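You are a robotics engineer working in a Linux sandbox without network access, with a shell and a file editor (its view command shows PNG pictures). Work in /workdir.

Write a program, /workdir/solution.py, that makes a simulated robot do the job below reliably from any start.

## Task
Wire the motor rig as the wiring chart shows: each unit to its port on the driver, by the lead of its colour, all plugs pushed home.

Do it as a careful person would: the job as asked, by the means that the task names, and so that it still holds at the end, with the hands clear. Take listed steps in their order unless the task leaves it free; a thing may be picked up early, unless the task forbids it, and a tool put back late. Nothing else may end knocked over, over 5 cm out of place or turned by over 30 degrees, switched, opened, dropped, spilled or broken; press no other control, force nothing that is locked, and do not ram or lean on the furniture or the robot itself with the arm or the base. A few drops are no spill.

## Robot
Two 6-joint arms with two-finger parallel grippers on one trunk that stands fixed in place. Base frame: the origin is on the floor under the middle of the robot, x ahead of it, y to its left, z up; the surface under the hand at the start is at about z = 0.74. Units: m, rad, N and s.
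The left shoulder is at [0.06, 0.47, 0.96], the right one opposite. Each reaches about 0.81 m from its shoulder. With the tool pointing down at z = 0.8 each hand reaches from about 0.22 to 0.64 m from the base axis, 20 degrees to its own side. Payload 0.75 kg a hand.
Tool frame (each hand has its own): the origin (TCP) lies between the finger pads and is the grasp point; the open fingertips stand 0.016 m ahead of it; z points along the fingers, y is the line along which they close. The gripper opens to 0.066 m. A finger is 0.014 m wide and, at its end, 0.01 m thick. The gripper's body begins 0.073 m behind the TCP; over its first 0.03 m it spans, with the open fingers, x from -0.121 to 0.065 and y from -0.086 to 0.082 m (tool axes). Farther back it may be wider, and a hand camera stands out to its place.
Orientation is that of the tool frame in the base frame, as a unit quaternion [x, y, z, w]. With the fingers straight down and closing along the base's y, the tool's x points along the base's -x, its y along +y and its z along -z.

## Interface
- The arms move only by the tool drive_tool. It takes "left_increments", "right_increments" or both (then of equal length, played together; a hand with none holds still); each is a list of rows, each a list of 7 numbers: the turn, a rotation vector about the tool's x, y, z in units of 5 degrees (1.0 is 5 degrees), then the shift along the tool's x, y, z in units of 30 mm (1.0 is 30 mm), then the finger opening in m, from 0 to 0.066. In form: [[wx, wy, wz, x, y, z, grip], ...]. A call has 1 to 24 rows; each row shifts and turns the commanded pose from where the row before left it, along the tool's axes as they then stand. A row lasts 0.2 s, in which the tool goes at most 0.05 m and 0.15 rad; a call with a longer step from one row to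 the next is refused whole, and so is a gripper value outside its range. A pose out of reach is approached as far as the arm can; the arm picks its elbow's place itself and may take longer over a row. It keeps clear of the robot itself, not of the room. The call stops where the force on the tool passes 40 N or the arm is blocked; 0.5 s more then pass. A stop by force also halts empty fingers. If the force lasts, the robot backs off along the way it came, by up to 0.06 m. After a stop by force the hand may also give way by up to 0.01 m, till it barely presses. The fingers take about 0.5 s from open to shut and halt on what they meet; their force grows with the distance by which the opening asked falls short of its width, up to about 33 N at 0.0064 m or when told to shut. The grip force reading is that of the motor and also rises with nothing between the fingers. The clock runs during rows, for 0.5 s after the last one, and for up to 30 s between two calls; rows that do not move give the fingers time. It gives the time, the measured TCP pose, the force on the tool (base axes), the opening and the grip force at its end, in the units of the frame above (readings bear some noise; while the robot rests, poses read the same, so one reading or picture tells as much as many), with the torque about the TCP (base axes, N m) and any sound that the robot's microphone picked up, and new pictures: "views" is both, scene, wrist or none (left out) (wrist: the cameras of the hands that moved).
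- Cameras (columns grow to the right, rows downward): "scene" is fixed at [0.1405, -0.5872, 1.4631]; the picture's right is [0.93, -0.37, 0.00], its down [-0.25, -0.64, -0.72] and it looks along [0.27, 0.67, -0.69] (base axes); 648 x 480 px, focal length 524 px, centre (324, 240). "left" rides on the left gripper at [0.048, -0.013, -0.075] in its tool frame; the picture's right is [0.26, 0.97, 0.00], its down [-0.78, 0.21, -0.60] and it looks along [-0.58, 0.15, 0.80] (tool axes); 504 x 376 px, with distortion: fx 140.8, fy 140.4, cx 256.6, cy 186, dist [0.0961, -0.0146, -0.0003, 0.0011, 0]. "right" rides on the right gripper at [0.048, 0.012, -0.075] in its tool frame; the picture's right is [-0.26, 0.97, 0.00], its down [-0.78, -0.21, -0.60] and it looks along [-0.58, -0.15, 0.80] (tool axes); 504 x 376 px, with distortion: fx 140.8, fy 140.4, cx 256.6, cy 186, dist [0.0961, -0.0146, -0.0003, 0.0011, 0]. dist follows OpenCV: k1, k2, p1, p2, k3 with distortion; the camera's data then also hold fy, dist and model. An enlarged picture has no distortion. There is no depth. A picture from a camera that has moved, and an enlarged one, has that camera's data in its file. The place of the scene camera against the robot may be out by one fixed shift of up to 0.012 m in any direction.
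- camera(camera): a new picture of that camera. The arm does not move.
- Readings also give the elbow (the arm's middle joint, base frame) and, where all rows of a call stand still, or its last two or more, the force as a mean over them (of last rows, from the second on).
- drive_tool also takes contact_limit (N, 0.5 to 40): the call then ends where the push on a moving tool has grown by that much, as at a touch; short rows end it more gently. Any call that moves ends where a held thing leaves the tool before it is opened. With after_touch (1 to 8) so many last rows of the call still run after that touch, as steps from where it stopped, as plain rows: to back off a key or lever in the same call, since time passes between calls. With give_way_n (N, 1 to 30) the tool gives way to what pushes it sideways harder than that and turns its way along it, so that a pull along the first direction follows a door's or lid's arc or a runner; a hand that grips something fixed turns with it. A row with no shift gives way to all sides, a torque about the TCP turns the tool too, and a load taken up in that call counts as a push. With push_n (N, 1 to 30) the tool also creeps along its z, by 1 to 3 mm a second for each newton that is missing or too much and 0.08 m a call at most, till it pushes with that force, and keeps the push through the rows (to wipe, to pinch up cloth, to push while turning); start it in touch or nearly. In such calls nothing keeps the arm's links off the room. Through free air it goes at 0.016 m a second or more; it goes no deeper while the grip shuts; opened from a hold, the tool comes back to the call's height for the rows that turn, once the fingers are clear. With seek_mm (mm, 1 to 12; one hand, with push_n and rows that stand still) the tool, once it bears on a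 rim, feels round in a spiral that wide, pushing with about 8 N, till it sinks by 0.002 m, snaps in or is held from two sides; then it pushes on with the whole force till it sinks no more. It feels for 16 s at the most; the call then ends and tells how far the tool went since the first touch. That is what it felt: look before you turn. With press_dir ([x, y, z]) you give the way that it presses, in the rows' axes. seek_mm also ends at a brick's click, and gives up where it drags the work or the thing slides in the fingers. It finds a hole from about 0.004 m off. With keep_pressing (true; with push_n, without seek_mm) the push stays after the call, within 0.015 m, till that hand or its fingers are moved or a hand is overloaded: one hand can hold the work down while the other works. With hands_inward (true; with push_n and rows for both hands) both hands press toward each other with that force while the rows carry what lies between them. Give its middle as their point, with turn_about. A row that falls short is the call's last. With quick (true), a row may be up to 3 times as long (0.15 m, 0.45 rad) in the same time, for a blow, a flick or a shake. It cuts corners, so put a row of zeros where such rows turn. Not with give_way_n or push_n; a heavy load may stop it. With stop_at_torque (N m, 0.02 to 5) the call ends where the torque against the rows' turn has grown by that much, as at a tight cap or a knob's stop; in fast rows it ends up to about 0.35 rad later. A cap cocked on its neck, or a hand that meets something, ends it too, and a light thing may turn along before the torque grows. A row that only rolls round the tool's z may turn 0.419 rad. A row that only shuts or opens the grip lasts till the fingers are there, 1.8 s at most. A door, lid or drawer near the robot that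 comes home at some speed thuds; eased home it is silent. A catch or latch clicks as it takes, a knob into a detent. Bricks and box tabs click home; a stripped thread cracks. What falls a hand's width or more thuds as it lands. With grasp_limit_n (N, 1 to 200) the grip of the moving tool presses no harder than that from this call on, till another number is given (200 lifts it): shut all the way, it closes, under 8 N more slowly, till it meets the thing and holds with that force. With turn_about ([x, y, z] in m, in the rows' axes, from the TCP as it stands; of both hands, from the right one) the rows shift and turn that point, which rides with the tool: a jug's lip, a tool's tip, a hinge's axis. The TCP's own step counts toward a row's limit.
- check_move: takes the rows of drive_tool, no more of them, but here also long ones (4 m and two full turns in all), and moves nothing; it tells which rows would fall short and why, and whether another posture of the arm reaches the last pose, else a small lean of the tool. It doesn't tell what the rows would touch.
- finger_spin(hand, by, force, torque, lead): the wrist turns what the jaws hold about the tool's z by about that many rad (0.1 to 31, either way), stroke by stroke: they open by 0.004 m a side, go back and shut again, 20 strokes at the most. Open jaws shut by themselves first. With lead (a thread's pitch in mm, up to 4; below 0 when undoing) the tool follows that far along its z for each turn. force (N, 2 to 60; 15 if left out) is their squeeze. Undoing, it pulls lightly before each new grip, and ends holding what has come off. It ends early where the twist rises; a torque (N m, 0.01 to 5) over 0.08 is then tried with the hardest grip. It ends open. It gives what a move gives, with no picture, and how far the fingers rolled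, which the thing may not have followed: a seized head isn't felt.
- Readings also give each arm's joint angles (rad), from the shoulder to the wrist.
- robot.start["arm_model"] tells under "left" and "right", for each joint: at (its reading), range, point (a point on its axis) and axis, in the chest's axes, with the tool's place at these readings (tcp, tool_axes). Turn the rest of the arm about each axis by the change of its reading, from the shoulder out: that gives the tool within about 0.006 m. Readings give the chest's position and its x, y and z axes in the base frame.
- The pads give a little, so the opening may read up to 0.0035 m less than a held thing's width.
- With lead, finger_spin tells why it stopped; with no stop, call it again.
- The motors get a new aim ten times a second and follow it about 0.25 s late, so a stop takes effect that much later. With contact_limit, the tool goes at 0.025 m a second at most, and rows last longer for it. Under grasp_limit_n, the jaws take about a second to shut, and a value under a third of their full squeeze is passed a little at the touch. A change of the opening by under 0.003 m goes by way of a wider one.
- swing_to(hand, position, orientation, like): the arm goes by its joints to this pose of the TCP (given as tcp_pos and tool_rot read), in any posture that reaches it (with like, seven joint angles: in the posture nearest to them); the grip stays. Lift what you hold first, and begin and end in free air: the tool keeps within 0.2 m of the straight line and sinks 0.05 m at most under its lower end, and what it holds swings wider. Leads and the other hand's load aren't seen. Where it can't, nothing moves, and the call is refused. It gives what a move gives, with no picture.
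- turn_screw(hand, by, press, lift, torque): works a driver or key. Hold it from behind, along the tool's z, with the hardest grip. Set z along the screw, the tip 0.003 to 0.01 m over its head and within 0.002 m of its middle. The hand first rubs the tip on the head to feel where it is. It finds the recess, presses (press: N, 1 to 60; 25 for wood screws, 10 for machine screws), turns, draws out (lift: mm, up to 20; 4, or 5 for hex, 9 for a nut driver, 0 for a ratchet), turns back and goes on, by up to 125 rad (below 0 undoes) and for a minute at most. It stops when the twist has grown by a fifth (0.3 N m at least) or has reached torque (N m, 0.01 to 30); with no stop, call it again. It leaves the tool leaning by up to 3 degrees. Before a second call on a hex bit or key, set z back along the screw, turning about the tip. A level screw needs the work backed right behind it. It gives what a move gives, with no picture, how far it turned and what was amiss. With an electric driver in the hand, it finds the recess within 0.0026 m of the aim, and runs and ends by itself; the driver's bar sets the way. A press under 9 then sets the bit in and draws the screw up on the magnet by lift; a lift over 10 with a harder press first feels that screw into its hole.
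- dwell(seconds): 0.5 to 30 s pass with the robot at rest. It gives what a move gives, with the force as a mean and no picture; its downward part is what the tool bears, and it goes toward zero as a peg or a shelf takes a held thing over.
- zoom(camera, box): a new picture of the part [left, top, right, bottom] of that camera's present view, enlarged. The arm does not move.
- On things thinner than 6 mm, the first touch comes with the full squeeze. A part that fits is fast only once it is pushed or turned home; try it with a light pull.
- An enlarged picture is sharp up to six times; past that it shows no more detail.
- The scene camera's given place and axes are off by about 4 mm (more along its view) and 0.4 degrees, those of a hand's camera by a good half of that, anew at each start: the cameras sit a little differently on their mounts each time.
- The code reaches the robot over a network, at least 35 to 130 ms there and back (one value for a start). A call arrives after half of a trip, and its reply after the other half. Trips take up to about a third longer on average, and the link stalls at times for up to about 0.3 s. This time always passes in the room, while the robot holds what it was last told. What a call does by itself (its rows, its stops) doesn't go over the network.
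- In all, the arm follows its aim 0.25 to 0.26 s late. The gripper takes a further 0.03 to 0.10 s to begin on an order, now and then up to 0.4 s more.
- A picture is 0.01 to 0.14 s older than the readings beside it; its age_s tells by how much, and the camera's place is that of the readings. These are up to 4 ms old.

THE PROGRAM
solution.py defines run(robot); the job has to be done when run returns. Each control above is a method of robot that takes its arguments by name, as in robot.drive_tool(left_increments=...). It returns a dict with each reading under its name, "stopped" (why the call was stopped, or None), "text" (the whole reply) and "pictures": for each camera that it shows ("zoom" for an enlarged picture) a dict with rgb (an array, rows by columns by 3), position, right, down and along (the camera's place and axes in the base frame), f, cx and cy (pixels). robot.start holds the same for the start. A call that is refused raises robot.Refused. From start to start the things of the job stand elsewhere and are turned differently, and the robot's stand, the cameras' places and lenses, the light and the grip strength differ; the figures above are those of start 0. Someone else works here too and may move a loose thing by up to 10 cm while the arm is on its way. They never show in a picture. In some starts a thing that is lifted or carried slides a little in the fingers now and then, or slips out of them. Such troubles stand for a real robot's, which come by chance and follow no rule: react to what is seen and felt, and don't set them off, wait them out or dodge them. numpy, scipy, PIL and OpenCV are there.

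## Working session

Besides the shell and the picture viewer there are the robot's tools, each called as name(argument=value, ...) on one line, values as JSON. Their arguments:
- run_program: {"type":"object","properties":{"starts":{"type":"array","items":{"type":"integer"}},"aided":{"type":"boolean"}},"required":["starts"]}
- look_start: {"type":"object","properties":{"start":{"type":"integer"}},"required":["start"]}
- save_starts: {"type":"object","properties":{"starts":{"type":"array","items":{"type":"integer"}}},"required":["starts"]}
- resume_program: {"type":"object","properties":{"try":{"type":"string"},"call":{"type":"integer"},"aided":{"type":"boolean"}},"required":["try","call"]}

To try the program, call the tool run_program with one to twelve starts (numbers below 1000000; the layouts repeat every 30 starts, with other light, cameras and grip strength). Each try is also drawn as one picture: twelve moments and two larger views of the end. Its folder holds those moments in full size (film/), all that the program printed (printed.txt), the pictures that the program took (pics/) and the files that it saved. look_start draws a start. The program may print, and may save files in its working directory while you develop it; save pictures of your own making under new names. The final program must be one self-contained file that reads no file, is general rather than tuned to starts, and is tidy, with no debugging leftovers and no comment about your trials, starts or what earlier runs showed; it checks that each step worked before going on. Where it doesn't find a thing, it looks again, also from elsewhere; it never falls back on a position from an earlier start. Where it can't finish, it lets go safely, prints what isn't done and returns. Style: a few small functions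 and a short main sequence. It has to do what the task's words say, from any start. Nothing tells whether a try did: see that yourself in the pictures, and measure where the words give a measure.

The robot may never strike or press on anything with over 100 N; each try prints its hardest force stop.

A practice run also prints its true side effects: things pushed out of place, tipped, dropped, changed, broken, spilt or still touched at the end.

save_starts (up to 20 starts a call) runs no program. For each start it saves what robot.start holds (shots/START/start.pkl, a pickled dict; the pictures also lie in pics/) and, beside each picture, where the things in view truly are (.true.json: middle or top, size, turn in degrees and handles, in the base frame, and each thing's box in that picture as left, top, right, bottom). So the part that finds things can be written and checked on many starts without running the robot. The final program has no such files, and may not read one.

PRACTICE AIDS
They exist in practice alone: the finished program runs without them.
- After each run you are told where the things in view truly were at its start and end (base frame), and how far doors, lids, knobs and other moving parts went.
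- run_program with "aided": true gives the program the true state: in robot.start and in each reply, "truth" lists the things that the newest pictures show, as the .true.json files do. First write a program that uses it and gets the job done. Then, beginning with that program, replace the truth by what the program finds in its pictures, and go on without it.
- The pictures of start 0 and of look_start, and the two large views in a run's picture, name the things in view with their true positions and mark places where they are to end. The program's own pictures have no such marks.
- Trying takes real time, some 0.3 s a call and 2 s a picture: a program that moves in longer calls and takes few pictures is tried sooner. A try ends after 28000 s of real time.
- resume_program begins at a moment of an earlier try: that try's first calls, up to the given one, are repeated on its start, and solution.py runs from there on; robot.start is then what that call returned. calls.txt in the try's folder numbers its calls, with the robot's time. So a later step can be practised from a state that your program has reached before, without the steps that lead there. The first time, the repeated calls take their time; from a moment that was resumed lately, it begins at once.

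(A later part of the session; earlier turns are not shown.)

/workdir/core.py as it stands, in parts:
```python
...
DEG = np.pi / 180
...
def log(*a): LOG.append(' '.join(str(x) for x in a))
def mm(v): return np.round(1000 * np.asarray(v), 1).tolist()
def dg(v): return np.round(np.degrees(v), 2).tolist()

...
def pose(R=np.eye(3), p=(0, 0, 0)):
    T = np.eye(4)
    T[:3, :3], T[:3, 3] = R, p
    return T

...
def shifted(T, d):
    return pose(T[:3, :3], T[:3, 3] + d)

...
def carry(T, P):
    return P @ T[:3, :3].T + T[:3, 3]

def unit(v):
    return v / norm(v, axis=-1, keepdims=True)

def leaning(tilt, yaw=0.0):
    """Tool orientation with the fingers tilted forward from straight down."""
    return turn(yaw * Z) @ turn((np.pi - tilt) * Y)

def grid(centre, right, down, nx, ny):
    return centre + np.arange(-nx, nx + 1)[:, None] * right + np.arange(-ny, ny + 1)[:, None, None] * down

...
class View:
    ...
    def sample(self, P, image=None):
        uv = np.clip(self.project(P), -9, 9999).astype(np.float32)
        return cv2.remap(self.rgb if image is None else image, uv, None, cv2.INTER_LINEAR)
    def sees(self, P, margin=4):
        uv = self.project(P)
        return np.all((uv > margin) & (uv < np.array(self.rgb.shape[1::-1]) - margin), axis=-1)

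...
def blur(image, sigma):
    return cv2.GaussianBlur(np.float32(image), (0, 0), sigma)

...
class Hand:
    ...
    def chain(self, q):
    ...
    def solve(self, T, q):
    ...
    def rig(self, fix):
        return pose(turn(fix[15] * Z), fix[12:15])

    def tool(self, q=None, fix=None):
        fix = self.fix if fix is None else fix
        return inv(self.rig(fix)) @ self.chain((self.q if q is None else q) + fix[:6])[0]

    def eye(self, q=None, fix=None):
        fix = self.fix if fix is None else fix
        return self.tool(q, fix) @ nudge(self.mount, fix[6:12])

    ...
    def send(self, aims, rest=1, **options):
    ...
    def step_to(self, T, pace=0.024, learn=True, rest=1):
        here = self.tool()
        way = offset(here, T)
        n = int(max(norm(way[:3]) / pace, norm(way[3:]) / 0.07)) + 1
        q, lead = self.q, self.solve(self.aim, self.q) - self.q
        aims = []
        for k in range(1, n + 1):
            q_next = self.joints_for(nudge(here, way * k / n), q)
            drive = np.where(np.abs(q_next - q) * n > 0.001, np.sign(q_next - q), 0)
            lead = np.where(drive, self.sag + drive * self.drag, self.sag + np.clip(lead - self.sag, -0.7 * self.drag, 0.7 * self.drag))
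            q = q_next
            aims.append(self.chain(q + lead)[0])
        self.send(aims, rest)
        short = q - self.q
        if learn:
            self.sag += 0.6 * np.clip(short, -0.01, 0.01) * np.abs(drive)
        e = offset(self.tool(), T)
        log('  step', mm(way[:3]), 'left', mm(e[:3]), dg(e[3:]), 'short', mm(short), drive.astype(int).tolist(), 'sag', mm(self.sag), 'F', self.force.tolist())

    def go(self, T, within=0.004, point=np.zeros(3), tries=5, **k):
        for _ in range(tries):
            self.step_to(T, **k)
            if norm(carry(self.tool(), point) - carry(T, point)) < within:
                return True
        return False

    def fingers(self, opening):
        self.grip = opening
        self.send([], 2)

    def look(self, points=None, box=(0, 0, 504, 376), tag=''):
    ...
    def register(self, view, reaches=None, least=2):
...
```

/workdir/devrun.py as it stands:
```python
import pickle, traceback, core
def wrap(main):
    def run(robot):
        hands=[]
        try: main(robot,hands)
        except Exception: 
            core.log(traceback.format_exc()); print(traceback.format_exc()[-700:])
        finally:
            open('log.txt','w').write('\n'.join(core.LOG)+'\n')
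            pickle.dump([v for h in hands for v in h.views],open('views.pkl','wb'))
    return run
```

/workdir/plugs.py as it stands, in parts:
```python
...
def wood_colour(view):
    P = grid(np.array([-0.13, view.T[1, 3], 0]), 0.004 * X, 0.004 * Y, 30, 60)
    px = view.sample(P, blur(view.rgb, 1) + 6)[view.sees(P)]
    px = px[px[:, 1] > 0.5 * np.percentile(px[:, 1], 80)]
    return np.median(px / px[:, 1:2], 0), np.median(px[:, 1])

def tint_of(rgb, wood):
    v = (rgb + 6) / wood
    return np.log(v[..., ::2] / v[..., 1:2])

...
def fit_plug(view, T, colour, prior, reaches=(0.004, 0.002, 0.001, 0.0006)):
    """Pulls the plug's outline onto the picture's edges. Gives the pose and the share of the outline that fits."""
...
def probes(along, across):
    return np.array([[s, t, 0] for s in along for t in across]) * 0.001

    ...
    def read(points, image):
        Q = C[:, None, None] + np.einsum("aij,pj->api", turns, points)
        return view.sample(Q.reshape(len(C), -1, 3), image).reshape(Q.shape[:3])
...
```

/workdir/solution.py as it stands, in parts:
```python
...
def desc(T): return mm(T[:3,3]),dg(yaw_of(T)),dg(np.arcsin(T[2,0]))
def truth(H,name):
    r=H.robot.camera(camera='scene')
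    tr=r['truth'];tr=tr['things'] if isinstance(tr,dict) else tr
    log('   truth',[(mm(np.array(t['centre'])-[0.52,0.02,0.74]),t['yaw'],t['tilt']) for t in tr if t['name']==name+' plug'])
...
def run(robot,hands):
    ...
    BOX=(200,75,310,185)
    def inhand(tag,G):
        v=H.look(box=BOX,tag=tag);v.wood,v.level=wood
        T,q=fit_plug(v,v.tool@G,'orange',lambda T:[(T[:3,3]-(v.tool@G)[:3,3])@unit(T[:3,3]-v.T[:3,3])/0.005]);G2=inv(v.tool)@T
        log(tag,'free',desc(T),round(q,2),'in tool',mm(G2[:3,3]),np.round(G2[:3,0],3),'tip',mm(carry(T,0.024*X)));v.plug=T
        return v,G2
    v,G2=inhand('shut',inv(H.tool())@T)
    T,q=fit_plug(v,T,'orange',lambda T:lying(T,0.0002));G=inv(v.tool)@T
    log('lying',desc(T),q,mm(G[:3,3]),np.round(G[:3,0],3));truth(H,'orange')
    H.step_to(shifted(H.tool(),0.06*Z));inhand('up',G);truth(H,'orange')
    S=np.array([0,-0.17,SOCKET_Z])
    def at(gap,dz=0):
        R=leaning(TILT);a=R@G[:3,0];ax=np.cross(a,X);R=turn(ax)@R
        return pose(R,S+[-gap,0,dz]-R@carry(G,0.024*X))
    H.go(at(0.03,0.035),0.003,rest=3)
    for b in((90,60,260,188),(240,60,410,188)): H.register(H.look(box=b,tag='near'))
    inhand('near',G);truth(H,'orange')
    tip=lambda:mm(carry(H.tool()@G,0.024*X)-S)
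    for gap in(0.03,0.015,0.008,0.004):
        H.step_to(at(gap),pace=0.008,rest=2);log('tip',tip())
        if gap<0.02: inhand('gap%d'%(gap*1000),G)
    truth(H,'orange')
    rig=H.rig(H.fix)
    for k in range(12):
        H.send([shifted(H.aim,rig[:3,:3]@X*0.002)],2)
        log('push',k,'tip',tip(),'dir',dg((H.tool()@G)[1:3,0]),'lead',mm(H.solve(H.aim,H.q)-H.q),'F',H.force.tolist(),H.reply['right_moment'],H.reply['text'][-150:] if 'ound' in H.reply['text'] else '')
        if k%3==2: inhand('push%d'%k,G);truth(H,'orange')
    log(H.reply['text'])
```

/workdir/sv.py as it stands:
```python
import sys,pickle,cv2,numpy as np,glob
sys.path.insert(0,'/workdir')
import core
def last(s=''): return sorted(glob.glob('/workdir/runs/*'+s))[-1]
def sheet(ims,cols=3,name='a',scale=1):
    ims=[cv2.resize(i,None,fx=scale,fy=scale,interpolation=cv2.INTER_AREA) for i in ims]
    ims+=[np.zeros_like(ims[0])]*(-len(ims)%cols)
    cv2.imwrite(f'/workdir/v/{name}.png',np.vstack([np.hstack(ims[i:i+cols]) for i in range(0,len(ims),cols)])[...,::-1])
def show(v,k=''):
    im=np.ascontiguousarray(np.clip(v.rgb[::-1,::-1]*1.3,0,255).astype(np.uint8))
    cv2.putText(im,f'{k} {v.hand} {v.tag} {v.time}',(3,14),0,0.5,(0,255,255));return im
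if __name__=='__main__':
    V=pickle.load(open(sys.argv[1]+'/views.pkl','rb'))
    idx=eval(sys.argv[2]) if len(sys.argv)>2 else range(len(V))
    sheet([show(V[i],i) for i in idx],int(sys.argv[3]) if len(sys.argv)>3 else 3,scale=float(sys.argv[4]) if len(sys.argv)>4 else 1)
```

View /workdir/v/a.png

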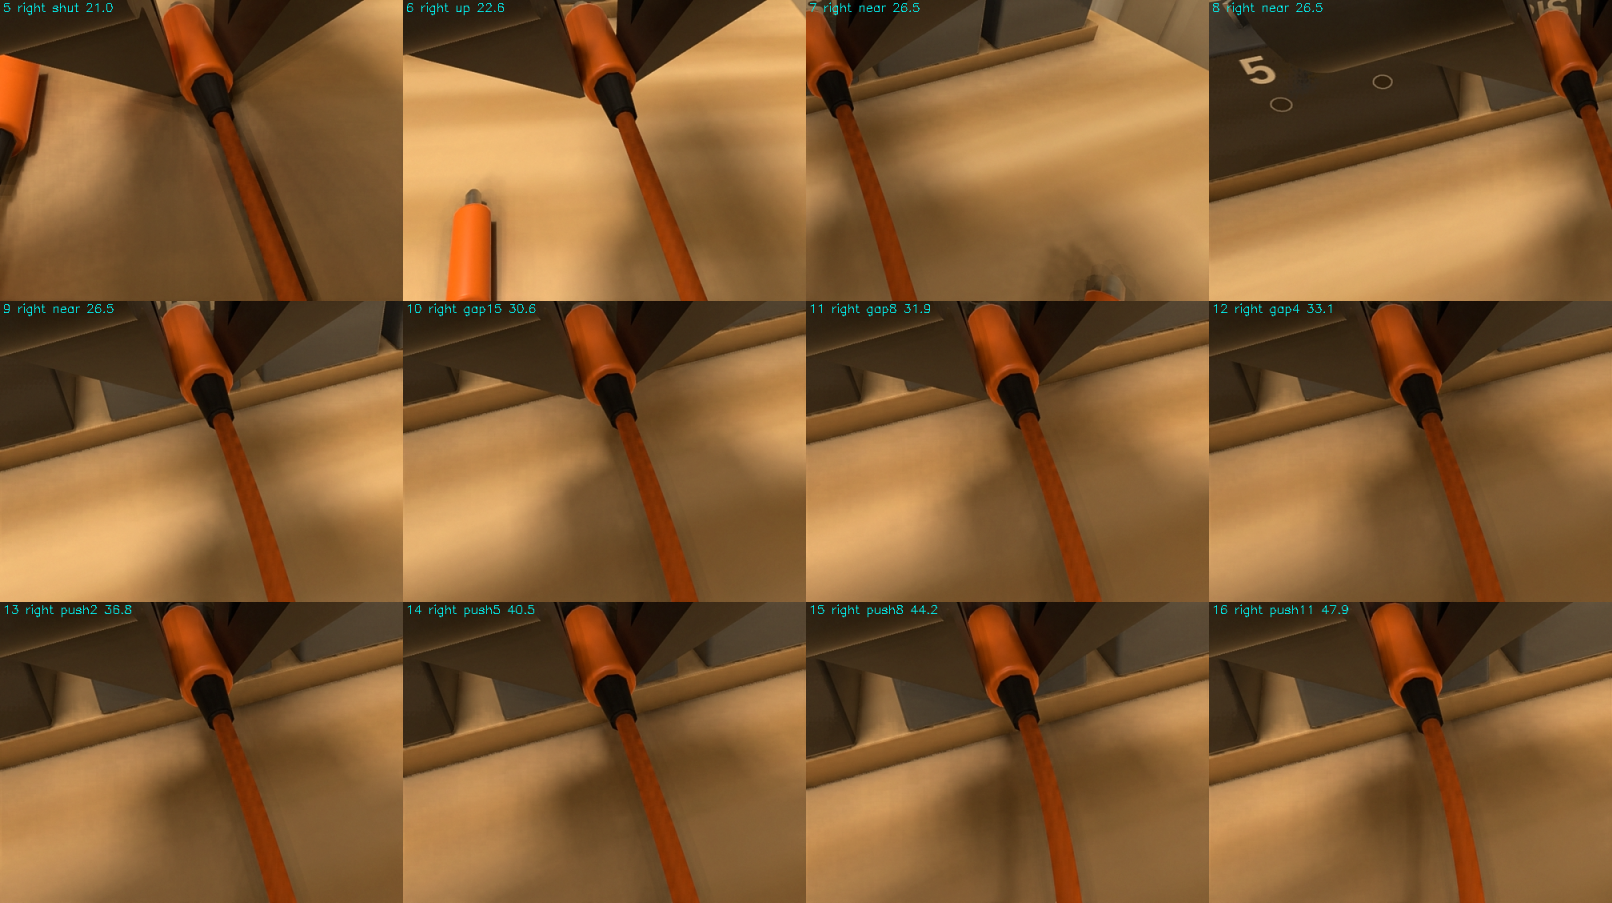

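```bash
cd /workdir
python3 - <<'EOF'
s=open('/workdir/solution.py').read()
s=s[:s.index("    for gap in(0.03,0.015")]
s=s.replace("truth(H,'orange')\n    H.step_to(shifted","\n    H.step_to(shifted").replace("inhand('up',G);truth(H,'orange')","").replace("inhand('near',G);truth(H,'orange')","")
s+='''    rig=H.rig(H.fix)
    for dy,dz in((2,0),(0,2),(0,-2),(-3,0),(0,3),(0,-3),(4.5,0),(0,0)):
        d=np.array([0,dy,dz])*1e-3
        for gap in(0.022,0.012,0.006,0.002):
            H.step_to(shifted(at(gap),d),pace=0.008,rest=1,learn=False)
        log('=== offset',dy,dz,'tip',tip())
        for k in range(7):
            H.send([shifted(H.aim,rig[:3,:3]@X*0.003)],1)
            log('push',k,'tip',tip(),'dir',dg((H.tool()@G)[1:3,0]),'F',H.force.tolist(),[l for l in H.reply['text'].split('\\n') if 'ound' in l or 'click' in l])
            if tip()[0]>9.9 or (tip()[0]<2 and k>=4):break
        v,G2=inhand('push',G)
        if (dy,dz)==(0,0): break
        for k in range(8):
            H.send([shifted(H.aim,rig[:3,:3]@X*-0.005)],1)
            log('pull',k,'tip',tip(),'F',H.force.tolist())
            if tip()[0]<-3:break
        v,G=inhand('out',G);G=pose(G[:3,:3],G[:3,3]+[0.35,0,-0.55]*np.ones(3)*1e-3)
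    H.send([shifted(H.aim,rig[:3,:3]@X*0.003)],1);log('more',tip(),H.force)
    H.send([shifted(H.aim,rig[:3,:3]@X*-0.010)],1);log('relax',tip(),H.force);truth(H,'orange')
    H.fingers(0.022);log('open',tip(),H.force);truth(H,'orange')
    H.step_to(shifted(H.tool(),[-0.01,0,0.04]),pace=0.01,rest=3)
    for b in((90,60,260,188),(240,60,410,188)): H.register(H.look(box=b,tag='after'))
    T=pose(p=S-0.014*X);v=H.look(carry(T,probes((-40,40),(-30,30))),tag='after');v.wood,v.level=wood
    T,q=fit_plug(v,T,'orange',lambda T:(carry(T,0.014*X)-S)[1:]/0.0002);log('seated',desc(T),q);truth(H,'orange')
    H.go(pose(leaning(25*DEG),[-0.15,-0.17,0.2]),0.01)
    L=Hand(robot,'left');hands+=[L];L.fix[12:]=H.fix[12:]
    L.grip=0.026
    L.go(pose(leaning(0),[-0.2,0.12,0.25]),0.01)
    H.go(pose(leaning(50*DEG,60*DEG),[-0.25,-0.12,0.27]),0.01,rest=3)
    log(H.reply['text'])
    for yaw in(-30,15,60):
        L.go(pose(leaning(0,yaw*DEG),[-0.15,0.08,0.25]),0.005,rest=3)
        v=H.look(carry(L.tool(),np.array([[x,y,z] for x in(-.13,.1) for y in(-.09,.09) for z in(0.02,-.16)])),tag='shape');v.other=L.tool()
'''
open('/workdir/solution.py','w').write(s)
s=open('/workdir/core.py').read()
s=s.replace("self.sag += 0.6 * np.clip(short, -0.01, 0.01) * np.abs(drive)","self.sag += 0.3 * np.clip(short, -0.01, 0.01) * np.abs(drive) * [1, 1, 1, 0, 0, 0]")
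open('/workdir/core.py','w').write(s)
EOF
```

```text
(no output)
```

run_program(starts=[0], aided=true)

```text
start 0: the program ran to its end; ended at 164 s after 160 calls; force stops 6, the hardest at 40 N; side effects: none; picture: runs/012_start0/film.png
truly, at the start (base frame, m): red lead middle [0.305, 0.22, 0.744]; red plug middle [0.416, 0.227, 0.746], turned -97.0 degrees; red plug middle [0.41, 0.183, 0.746], turned -98.0 degrees; yellow lead middle [0.313, 0.02, 0.743]; yellow plug middle [0.423, 0.003, 0.746], turned -110.0 degrees; yellow plug middle [0.408, -0.038, 0.746], turned -110.0 degrees; blue lead middle [0.359, 0.267, 0.743]; blue plug middle [0.446, 0.337, 0.746], turned -63.0 degrees; blue plug middle [0.466, 0.298, 0.746], turned -63.0 degrees; orange lead middle [0.281, -0.262, 0.743]; orange plug middle [0.381, -0.212, 0.746], turned -75.0 degrees; orange plug middle [0.392, -0.255, 0.746], turned -75.0 degrees; white lead middle [0.339, 0.133, 0.743]; white plug middle [0.449, 0.123, 0.746], turned -106.0 degrees; white plug middle [0.437, 0.081, 0.746], turned -106.0 degrees; green lead middle [0.232, -0.102, 0.742]
truly, at the end (base frame, m): red lead middle [0.305, 0.22, 0.744]; red plug middle [0.416, 0.227, 0.746], turned -97.0 degrees; red plug middle [0.41, 0.183, 0.746], turned -98.0 degrees; yellow lead middle [0.313, 0.02, 0.743]; yellow plug middle [0.423, 0.003, 0.746], turned -110.0 degrees; yellow plug middle [0.408, -0.038, 0.746], turned -110.0 degrees; blue lead middle [0.359, 0.267, 0.743]; blue plug middle [0.446, 0.337, 0.746], turned -63.0 degrees; blue plug middle [0.466, 0.298, 0.746], turned -63.0 degrees; orange lead middle [0.392, -0.113, 0.746]; orange plug middle [0.415, -0.217, 0.746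], turned -179.0 degrees; orange plug middle [0.489, -0.155, 0.746], turned -106.0 degrees; white lead middle [0.339, 0.133, 0.743]; white plug middle [0.449, 0.123, 0.746], turned -106.0 degrees; white plug middle [0.437, 0.081, 0.746], turned -106.0 degrees; green lead middle [0.232, -0.102, 0.742]
```

```bash
cd /workdir && sed -n '/near/,$p' runs/012_start0/log.txt | grep -v "^  step" | grep -v "^left_\|^chest\|^right_" | cut -c1-170; python3 sv.py runs/012_start0 "range(len(V)-6,len(V))" 3 1
```

```text
(no output)
```

```bash
cd /workdir && sed -n '/offset/,$p' runs/012_start0/log.txt | grep -v "^  step" | grep -v "^left_\|^chest\|^right_" | cut -c1-170
```

```text
=== offset 2 0 tip [-2.4, 1.5, -1.6]
push 0 tip [0.8, 2.0, -2.0] dir [-0.31, -0.11] F [-4.4, -4.2, 1.2] []
push 1 tip [1.7, 2.2, -2.2] dir [-0.46, -0.43] F [-10.3, -5.6, 3.0] []
push 2 tip [2.0, 2.6, -2.6] dir [-0.67, -0.77] F [-17.4, -9.5, 7.7] []
push 3 tip [2.3, 2.7, -4.8] dir [-0.71, -1.12] F [-19.1, -9.8, 6.9] []
push 4 tip [2.9, 3.2, -7.9] dir [-0.66, -1.44] F [-18.9, -9.4, 5.3] []
push 5 tip [4.2, 3.3, -10.9] dir [-0.59, -1.78] F [-20.2, -8.6, 3.3] []
push 6 tip [5.6, 4.0, -12.9] dir [-0.49, -2.0] F [-19.9, -8.6, 2.9] []
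push free ([-19.1, -166.1, 32.1], -1.81, 18.96) 0.76 in tool [2.3, 0.5, 11.0] [-0.997 -0.02   0.074] tip [3.6, -166.8, 39.9]
pull 0 tip [5.5, 3.9, -13.0] F [-11.1, -0.7, 2.0]
pull 1 tip [5.0, 3.3, -15.1] F [-0.9, 3.4, -0.6]
pull 2 tip [2.3, -2.3, -20.2] F [4.8, 4.8, -2.3]
pull 3 tip [-1.8, -4.6, -22.6] F [6.2, 3.5, -3.3]
pull 4 tip [-6.1, -4.2, -21.8] F [4.8, 4.5, -2.4]
out free ([-30.8, -174.2, 23.4], -1.46, 19.75) 0.78 in tool [2.4, 0.5, 10.9] [-0.998 -0.015  0.065] tip [-8.2, -174.8, 31.5]
=== offset 0 2 tip [-3.0, 1.0, -0.9]
push 0 tip [-0.4, 0.3, -0.9] dir [-0.31, -0.19] F [-6.5, -3.7, 0.8] []
push 1 tip [2.1, 0.2, -1.6] dir [-0.44, -0.3] F [-8.6, -5.5, 0.9] []
push 2 tip [3.5, 0.2, -1.6] dir [-0.46, -0.41] F [-10.2, -6.1, 2.0] []
push 3 tip [5.4, 0.3, -1.6] dir [-0.25, -0.75] F [-11.0, -6.1, 4.1] []
push 4 tip [6.5, 0.5, -1.7] dir [-0.26, -0.86] F [-18.5, -11.1, 5.8] []
push 5 tip [7.5, 0.4, -2.5] dir [-0.28, -1.2] F [-21.9, -12.6, 5.1] []
push 6 tip [10.7, 0.7, -2.5] dir [-0.18, -1.2] F [-22.2, -12.9, 7.2] []
push free ([-13.8, -169.6, 42.0], 0.26, 6.01) 0.93 in tool [3.7, 0.6, 10.3] [-0.998 -0.008 -0.062] tip [10.0, -169.5, 44.5]
pull 0 tip [11.0, 0.6, -3.1] F [-3.8, -1.6, 12.3]
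pull 1 tip [10.8, 0.3, -3.0] F [4.0, 1.9, 9.0]
pull 2 tip [10.3, -0.3, -2.8] F [12.8, 8.2, 4.1]
pull 3 tip [9.9, -0.5, -2.7] F [18.8, 11.2, 1.4]
pull 4 tip [-0.4, -0.4, -5.4] F [3.7, 2.0, -1.3]
pull 5 tip [-11.1, -3.7, -14.6] F [5.7, 3.9, -1.5]
out free ([-35.8, -173.7, 29.7], 1.39, 9.02) 0.91 in tool [3.6, 0.6, 10.2] [-0.994  0.005 -0.111] tip [-12.1, -173.2, 33.5]
=== offset 0 -2 tip [-3.6, 0.6, -4.1]
push 0 tip [-0.9, 1.4, -4.0] dir [0.19, 0.78] F [-10.2, -6.1, 1.0] []
push 1 tip [-0.9, 1.6, -4.1] dir [0.3, 0.32] F [-18.4, -9.6, 5.5] []
push 2 tip [-1.0, 1.7, -4.3] dir [0.29, -0.13] F [-23.3, -12.8, 7.4] []
push 3 tip [-0.9, 2.2, -4.8] dir [0.39, -0.83] F [-31.3, -18.2, 10.7] []
STOPPED stopped in row 2 (right hand): the force on the tool passed its limit at 40 N (the readings are from after the stop); the commanded pose is now the measured one [
push 4 tip [-2.1, 2.7, -5.5] dir [0.49, -1.4] F [0.5, 0.6, 1.3] []
push free ([-25.9, -167.5, 38.8], 0.37, -1.26) 0.9 in tool [3.7, 0.6, 10.0] [-0.993  0.003 -0.114] tip [-1.9, -167.4, 38.2]
pull 0 tip [-7.0, -0.5, -14.5] F [6.9, 5.8, -1.6]
out free ([-30.7, -170.8, 29.8], 0.29, -2.23) 0.9 in tool [3.8, 0.6, 9.9] [-0.994  0.003 -0.107] tip [-6.8, -170.7, 28.9]
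=== offset -3 0 tip [-0.9, -4.3, 2.0]
push 0 tip [0.7, -3.8, 1.1] dir [-0.25, 1.55] F [-10.7, -5.6, 1.9] []
push 1 tip [0.8, -3.2, 1.0] dir [-0.03, 0.98] F [-15.7, -8.4, 4.8] []
push 2 tip [2.2, 0.6, 1.0] dir [0.38, 1.1] F [-10.2, -3.7, 3.3] []
push 3 tip [4.7, 0.7, 1.3] dir [0.26, 1.1] F [-16.5, -7.3, 3.8] []
push 4 tip [5.9, 0.8, 0.8] dir [0.25, 0.64] F [-21.7, -8.1, 4.2] []
push 5 tip [6.2, 1.1, 0.7] dir [-0.19, 0.64] F [-34.7, -14.7, 5.3] []
STOPPED stopped in row 2 (right hand): the force on the tool passed its limit at 40 N (the readings are from after the stop); the commanded pose is now the measured one [
push 6 tip [5.5, 0.7, 0.9] dir [-0.73, 0.64] F [0.5, 0.6, 6.6] []
push free ([-18.2, -169.1, 43.8], -1.05, 0.67) 0.9 in tool [3.6, 0.6, 10.2] [-0.994 -0.003 -0.108] tip [5.8, -169.5, 44.1]
pull 0 tip [5.3, 0.3, 1.0] F [9.8, 4.9, 4.4]
pull 1 tip [0.3, 0.5, 1.0] F [9.5, 5.4, 4.2]
pull 2 tip [-8.5, -1.7, -6.7] F [1.7, 1.0, -1.1]
out free ([-32.2, -171.7, 36.4], -0.43, 0.34) 0.88 in tool [3.7, 0.6, 10.0] [-0.994  0.001 -0.111] tip [-8.2, -171.9, 36.5]
=== offset 0 3 tip [-0.4, -2.0, 2.8]
push 0 tip [1.5, -0.8, 1.7] dir [0.08, 1.13] F [-10.2, -4.7, -0.4] []
push 1 tip [2.3, 0.7, 1.3] dir [0.29, 0.91] F [-9.3, -3.5, 0.3] []
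push 2 tip [3.6, 0.7, 1.3] dir [0.17, 0.78] F [-13.8, -6.4, 1.8] []
push 3 tip [5.1, 0.9, 1.1] dir [0.16, 0.56] F [-23.2, -9.9, 3.1] []
STOPPED stopped in row 2 (right hand): the force on the tool passed its limit at 40 N (the readings are from after the stop); the commanded pose is now the measured one [
push 4 tip [4.7, 0.8, 1.1] dir [-0.94, 0.45] F [0.0, -0.4, 5.9] []
push 5 tip [4.8, 0.9, 1.5] dir [-0.94, 0.45] F [-18.2, -9.7, -3.2] []
push 6 tip [4.7, 1.4, 1.8] dir [-1.5, 0.24] F [-31.9, -16.7, 0.4] []
push free ([-19.0, -168.2, 45.0], -2.06, -2.1) 0.93 in tool [3.6, 0.6, 10.2] [-0.997 -0.007 -0.072] tip [5.0, -169.1, 44.1]
pull 0 tip [4.2, 0.9, 1.4] F [0.9, 1.1, 8.7]
pull 1 tip [3.9, 0.7, 1.3] F [7.6, 4.5, 5.2]
pull 2 tip [0.6, 0.3, 1.1] F [10.6, 5.1, 3.9]
pull 3 tip [-9.8, -2.3, -8.0] F [7.3, 5.7, 0.1]
out free ([-33.2, -172.4, 35.4], -0.52, -0.11) 0.9 in tool [3.7, 0.6, 10.1] [-0.994  0.001 -0.111] tip [-9.2, -172.6, 35.3]
=== offset 0 -3 tip [-0.2, -0.2, -2.7]
push 0 tip [-0.1, 0.1, -3.1] dir [0.2, 1.15] F [-16.1, -7.9, 3.4] []
push 1 tip [-0.2, 0.2, -3.3] dir [0.2, 0.57] F [-21.5, -11.0, 4.9] []
push 2 tip [-0.2, 0.2, -3.5] dir [0.2, 0.34] F [-25.5, -13.0, 6.6] []
push 3 tip [-0.3, 0.6, -3.5] dir [0.19, -0.12] F [-32.6, -17.6, 9.8] []
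STOPPED stopped in row 2 (right hand): the force on the tool passed its limit at 40 N (the readings are from after the stop); the commanded pose is now the measured one [
push 4 tip [-1.6, 0.8, -4.5] dir [0.29, -0.81] F [0.8, 0.9, 0.3] []
push free ([-25.7, -169.4, 39.2], 0.23, -0.43) 0.9 in tool [3.6, 0.6, 10.1] [-0.993  0.001 -0.118] tip [-1.7, -169.3, 39.0]
pull 0 tip [-6.4, -2.2, -13.3] F [8.2, 5.5, -2.3]
out free ([-30.1, -172.5, 30.8], 0.2, -1.32) 0.9 in tool [3.7, 0.6, 10.1] [-0.994  0.001 -0.111] tip [-6.1, -172.4, 30.2]
=== offset 4.5 0 tip [0.8, 0.7, 1.3]
push 0 tip [2.1, 0.7, 1.0] dir [-0.24, 1.6] F [-12.1, -7.6, 2.3] []
push 1 tip [4.6, 1.0, 1.1] dir [-0.37, 1.37] F [-14.0, -9.1, 4.4] []
push 2 tip [5.1, 0.8, 1.1] dir [-0.37, 1.14] F [-16.1, -10.4, 4.7] []
push 3 tip [6.0, 0.8, 0.9] dir [-0.71, 0.91] F [-31.4, -17.2, 5.9] []
STOPPED stopped in row 2 (right hand): the force on the tool passed its limit at 40 N (the readings are from after the stop); the commanded pose is now the measured one [
push 4 tip [5.2, 0.9, 1.2] dir [-1.15, 0.8] F [1.6, 1.3, 7.2] []
push 5 tip [5.4, 1.1, 1.4] dir [-1.15, 0.8] F [-16.9, -9.7, -1.1] []
push 6 tip [5.4, 1.3, 1.5] dir [-1.71, 0.59] F [-31.9, -15.9, -0.1] []
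push free ([-18.4, -168.1, 44.5], -2.26, -1.04) 0.91 in tool [3.6, 0.6, 10.3] [-0.996 -0.007 -0.084] tip [5.6, -169.0, 44.0]
pull 0 tip [4.9, 0.9, 1.3] F [-2.6, -0.4, 7.2]
pull 1 tip [4.9, 0.5, 1.1] F [7.2, 4.6, 6.9]
pull 2 tip [2.7, 0.3, 0.9] F [10.6, 5.2, 4.4]
pull 3 tip [-7.2, -1.2, -4.6] F [6.6, 4.2, -1.6]
out free ([-30.9, -171.0, 38.5], -0.95, 0.67) 0.9 in tool [3.6, 0.6, 10.2] [-0.993  0.001 -0.114] tip [-6.9, -171.4, 38.8]
=== offset 0 0 tip [-1.0, 0.0, 0.1]
push 0 tip [0.0, 0.7, 0.0] dir [0.1, 1.43] F [-13.9, -7.5, 2.9] []
push 1 tip [-0.1, 0.8, -0.2] dir [0.21, 0.97] F [-17.9, -9.6, 3.7] []
push 2 tip [-0.1, 1.0, -0.4] dir [0.21, 0.4] F [-24.2, -13.8, 6.7] []
push 3 tip [0.0, 1.3, -0.6] dir [0.31, -0.06] F [-32.2, -17.0, 9.7] []
STOPPED stopped in row 2 (right hand): the force on the tool passed its limit at 40 N (the readings are from after the stop); the commanded pose is now the measured one [
push 4 tip [-1.4, 1.7, -1.8] dir [0.3, -0.64] F [3.0, 3.6, 1.1] []
push free ([-25.2, -168.3, 42.0], 0.21, -0.78) 0.9 in tool [3.6, 0.6, 10.1] [-0.994  0.    -0.112] tip [-1.2, -168.3, 41.7]
more [-1.1, 2.5, 0.1] [-12.2  -6.8  -1.4]
relax [-9.3, -2.7, -15.9] [ 9.3  6.2 -2.5]
   truth [([-105.0, -237.0, 6.0], -179.0, 90), ([-33.0, -173.0, 30.0], -90.0, 87)]
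open [-9.0, -2.2, -16.3] [ 4.2  3.3 -0.9]
   truth [([-105.0, -237.0, 6.0], -179.0, 90), ([-31.0, -175.0, 6.0], -106.0, 90)]
  register: too few 0
  register: too few 1
seated ([-17.1, -169.2, 48.3], -3.37, -17.84) 0.36
   truth [([-105.0, -237.0, 6.0], -179.0, 90), ([-31.0, -175.0, 6.0], -106.0, 90)]
time_s: 154.0
right joints allow a turn about the tool's z of: [2.967, -2.967]
stops so far: 6, the hardest at 40 N
```

View /workdir/v/a.png

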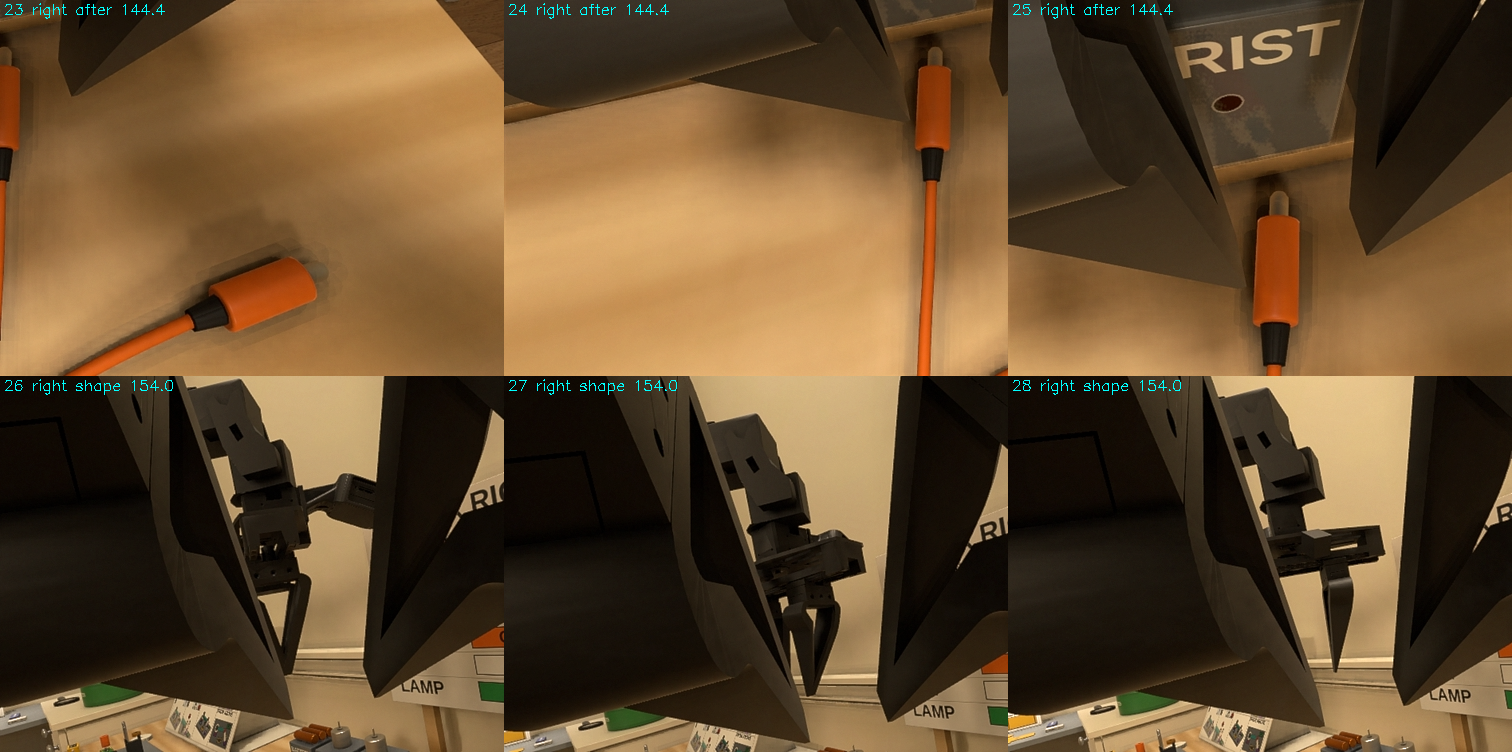

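```bash
cd /workdir && cat > t_k.py <<'EOF'
import pickle,re,core
from core import *
class R: start=pickle.load(open('shots/0/start.pkl','rb'))
H=Hand(R,'right')
print(np.round(H.limits,2).tolist());print(mm(H.points),np.round(H.axes,2).tolist(),mm(H.zero[:3,3]))
q=np.array([0.712,0.716,1.459,-0.417,0.738,1.044]);J=H.chain(q)[1]
L=[];Tq=[]
for l in open('runs/011_start0/log.txt'):
    if l.startswith('push ') :
        a=[eval(x) for x in re.findall(r'\[[^\]]*\]',l)]
        L.append(a[2]);Tq.append(-J.T@np.r_[a[3],a[4]])
L=np.array(L)*1e-3;Tq=np.array(Tq)
for j in range(6): print(j,np.round(np.polyfit(L[:,j],Tq[:,j],1),2),np.round(np.corrcoef(L[:,j],Tq[:,j])[0,1],3),np.round(Tq[:,j],2))
EOF
python3 t_k.py; python3 -c "
import cv2,numpy as np
ims=[]
for s,b in((11,(130,0,450,240)),(2,(260,0,580,240)),(13,(130,170,450,410)),(29,(300,0,620,240)),(8,(150,0,470,240)),(26,(0,0,320,240))):
    im=cv2.imread(f'shots/{s}/pics/000_scene.png')[b[1]:b[3],b[0]:b[2]]
    ims.append(cv2.resize(np.uint8(255*(im/255)**0.55),None,fx=1.6,fy=1.6,interpolation=cv2.INTER_CUBIC))
cv2.imwrite('v/a.png',np.vstack([np.hstack(ims[:3]),np.hstack(ims[3:])]))"
```

```text
[[-3.05, 3.05], [-1.82, 1.22], [0.03, 3.11], [-3.05, 3.05], [-1.83, 2.2], [-3.05, 3.05]]
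[[60.2, -470.0, 912.0], [60.2, -470.0, 960.1], [141.9, -321.8, 1214.9], [236.4, -150.5, 1256.3], [283.7, -64.8, 1277.0], [283.1, -66.1, 1172.2]] [[0.0, 0.0, 1.0], [-0.88, 0.48, 0.0], [-0.88, 0.48, 0.0], [0.47, 0.86, 0.21], [-0.88, 0.48, -0.0], [-0.01, -0.01, -1.0]] [282.5, -67.2, 1077.2]
0 [179.07   1.15] 0.936 [ 0.57  0.49  0.42 -0.22 -0.28 -0.33 -0.48 -1.08 -1.26 -1.06 -1.31 -2.03]
1 [177.87  -2.07] 0.79 [ 0.31  0.16 -0.18  0.87  0.65  1.1   0.87  1.01  1.53  1.48  1.92  1.52]
2 [310.22   0.71] 0.906 [-0.94 -1.84 -2.09 -2.8  -3.41 -3.54 -4.18 -3.45 -3.95 -5.28 -5.35 -6.24]
3 [56.61  0.33] 0.872 [ 0.01 -0.1  -0.12 -0.33 -0.43 -0.48 -0.6  -0.64 -0.72 -0.85 -0.87 -1.21]
4 [154.35  -2.07] 0.964 [-0.77 -1.21 -1.29 -1.99 -2.32 -2.52 -2.86 -2.39 -2.8  -3.71 -3.85 -4.25]
5 [ 6.98 -0.04] 0.476 [-0.02 -0.01  0.01 -0.05 -0.05 -0.12 -0.13 -0.08 -0.06 -0.11 -0.07 -0.11]
```

View /workdir/v/a.png

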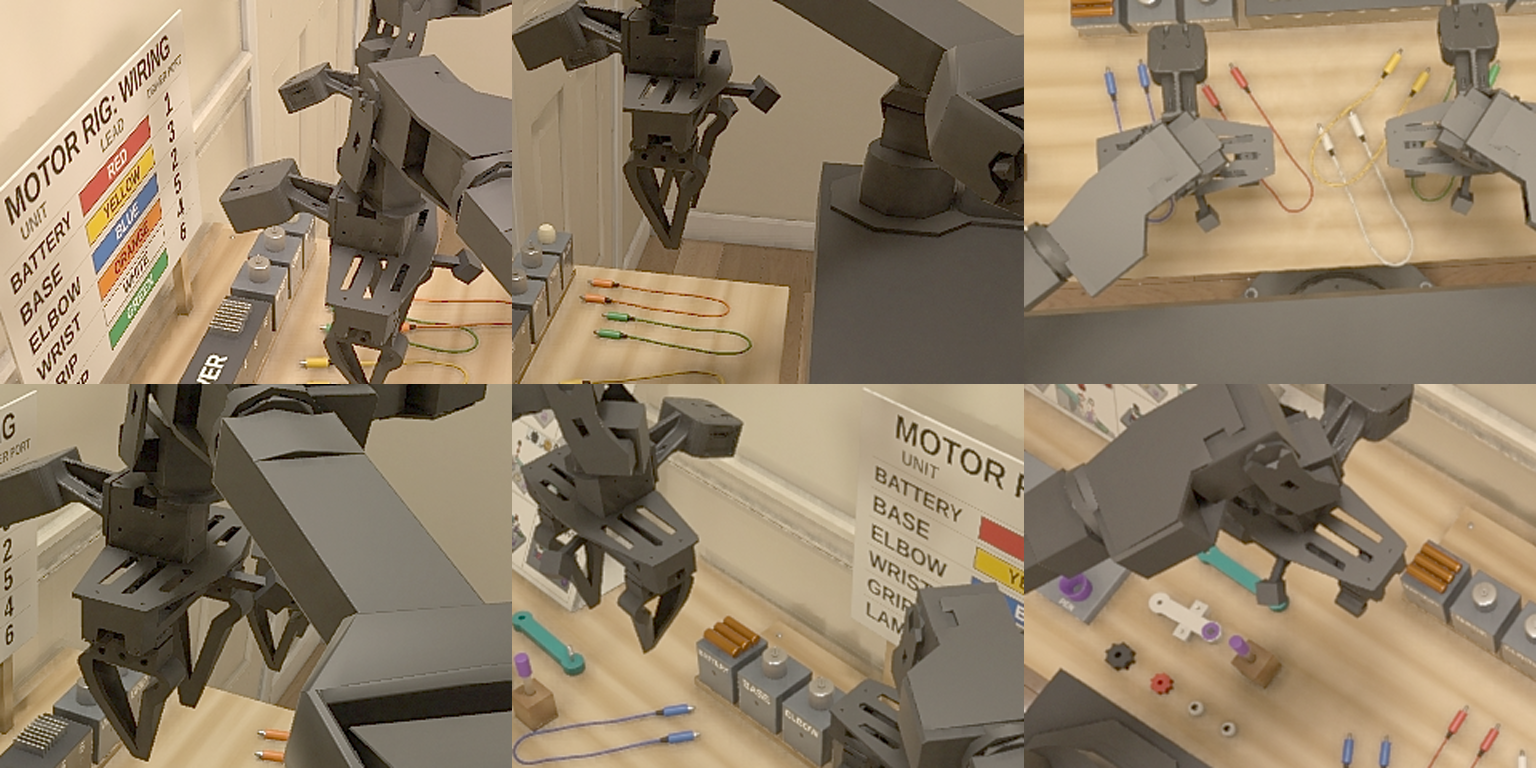

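```bash
cd /workdir && cat > t_peg.py <<'EOF'
import pickle,sv
from plugs import *
for s in(0,3,4):
    V=pickle.load(open(f'runs/010_start{s}/views.pkl','rb'));A=np.zeros((3,3));b=np.zeros(3);n=0
    for v in V:
        if v.hand!='left':continue
        w,l=wood_colour(v);t=tint_of(blur(v.rgb,1),w)
        m=np.uint8((t[...,0]>-0.1)&(t[...,1]>0.75))
        k,lab,st,ce=cv2.connectedComponentsWithStats(m)
        if k<2: continue
        i=1+st[1:,4].argmax()
        x,y,ww,h,a=st[i]
        if a<300 or x==0 or y==0 or x+ww==504 or y+h==376: continue
        d=unit(v.T[:3,:3]@np.r_[(ce[i]-v.centre)/v.f,1]);M=np.eye(3)-np.outer(d,d);A+=M;b+=M@v.T[:3,3];n+=1
        print(s,v.tag,a,mm(v.T[:3,3]),d.round(2))
    if n>1: print(s,n,mm(np.linalg.solve(A,b)))
ims=[]
for s in(0,3,4):
    V=pickle.load(open(f'runs/010_start{s}/views.pkl','rb'))
    P=grid(np.array([-0.12,0.2,0.0]),-0.001*Y,-0.001*X,420,230);out=np.zeros(P.shape,np.uint8)
    for v in V[:1]+V[21:25]+V[15:21:1]:
        m=v.sees(P)&(out.sum(-1)<100);out[m]=v.sample(P)[m]
    for y in(0.3,0.4,0.5): cv2.line(out,(int(420-(y-0.2)*1000),0),(int(420-(y-0.2)*1000),460),(0,255,255),1)
    ims.append(out)
sv.sheet(ims,2)
EOF
python3 t_peg.py
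```

```text
(no output)
```

View /workdir/v/a.png

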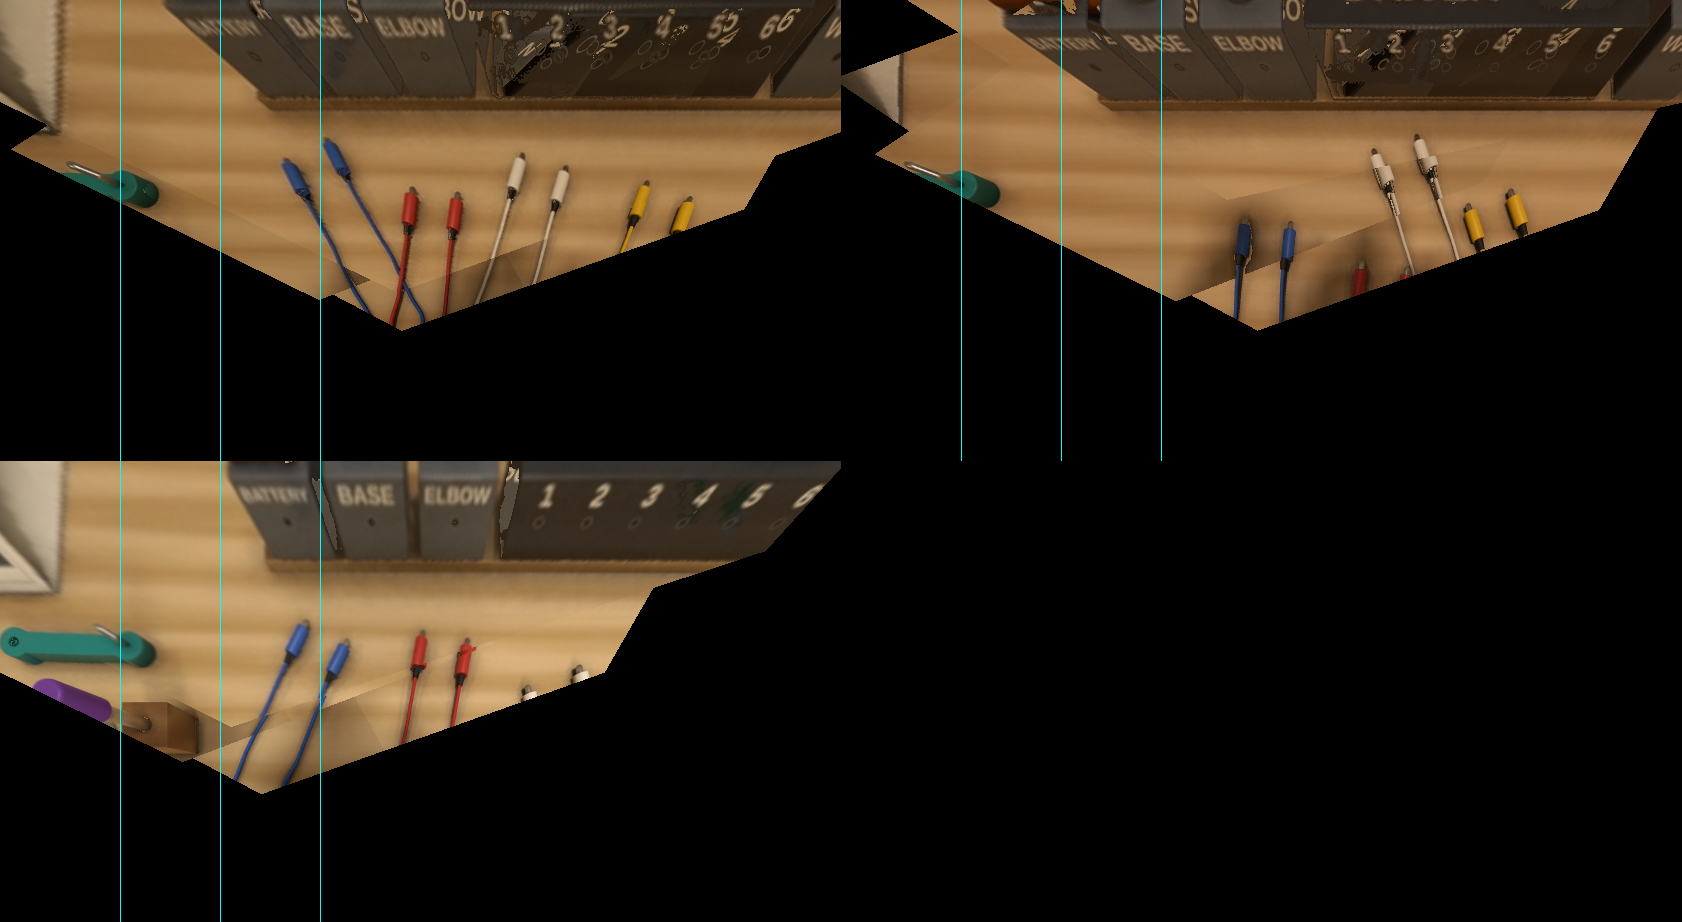

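```bash
cd /workdir && ls runs/012_start0/pics | head -5; ls runs/012_start0/pics | tail -2; head -5 runs/012_start0/calls.txt | cut -c1-200; du -sh runs; df -h /workdir | tail -1; stat -c '%y %n' runs/012_start0/pics/00[0-3]*png runs/012_start0/log.txt
```

```text
000_left.json
000_left.png
000_right.json
000_right.png
000_scene.json
184_zoom.json
184_zoom.png
1 3.6 s drive_tool
2 3.7 s zoom
3 9.4 s drive_tool
4 9.5 s zoom
5 10.0 s zoom
438M	runs
/dev/vda        252G  1.9G   80G   3% /
1970-01-01 00:00:00.000000000 +0000 runs/012_start0/pics/000_left.png
1970-01-01 00:00:00.000000000 +0000 runs/012_start0/pics/000_right.png
1970-01-01 00:00:00.000000000 +0000 runs/012_start0/pics/000_scene.png
1970-01-01 00:00:00.000000000 +0000 runs/012_start0/pics/002_zoom.png
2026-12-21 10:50:51.196950177 +0000 runs/012_start0/log.txt
```

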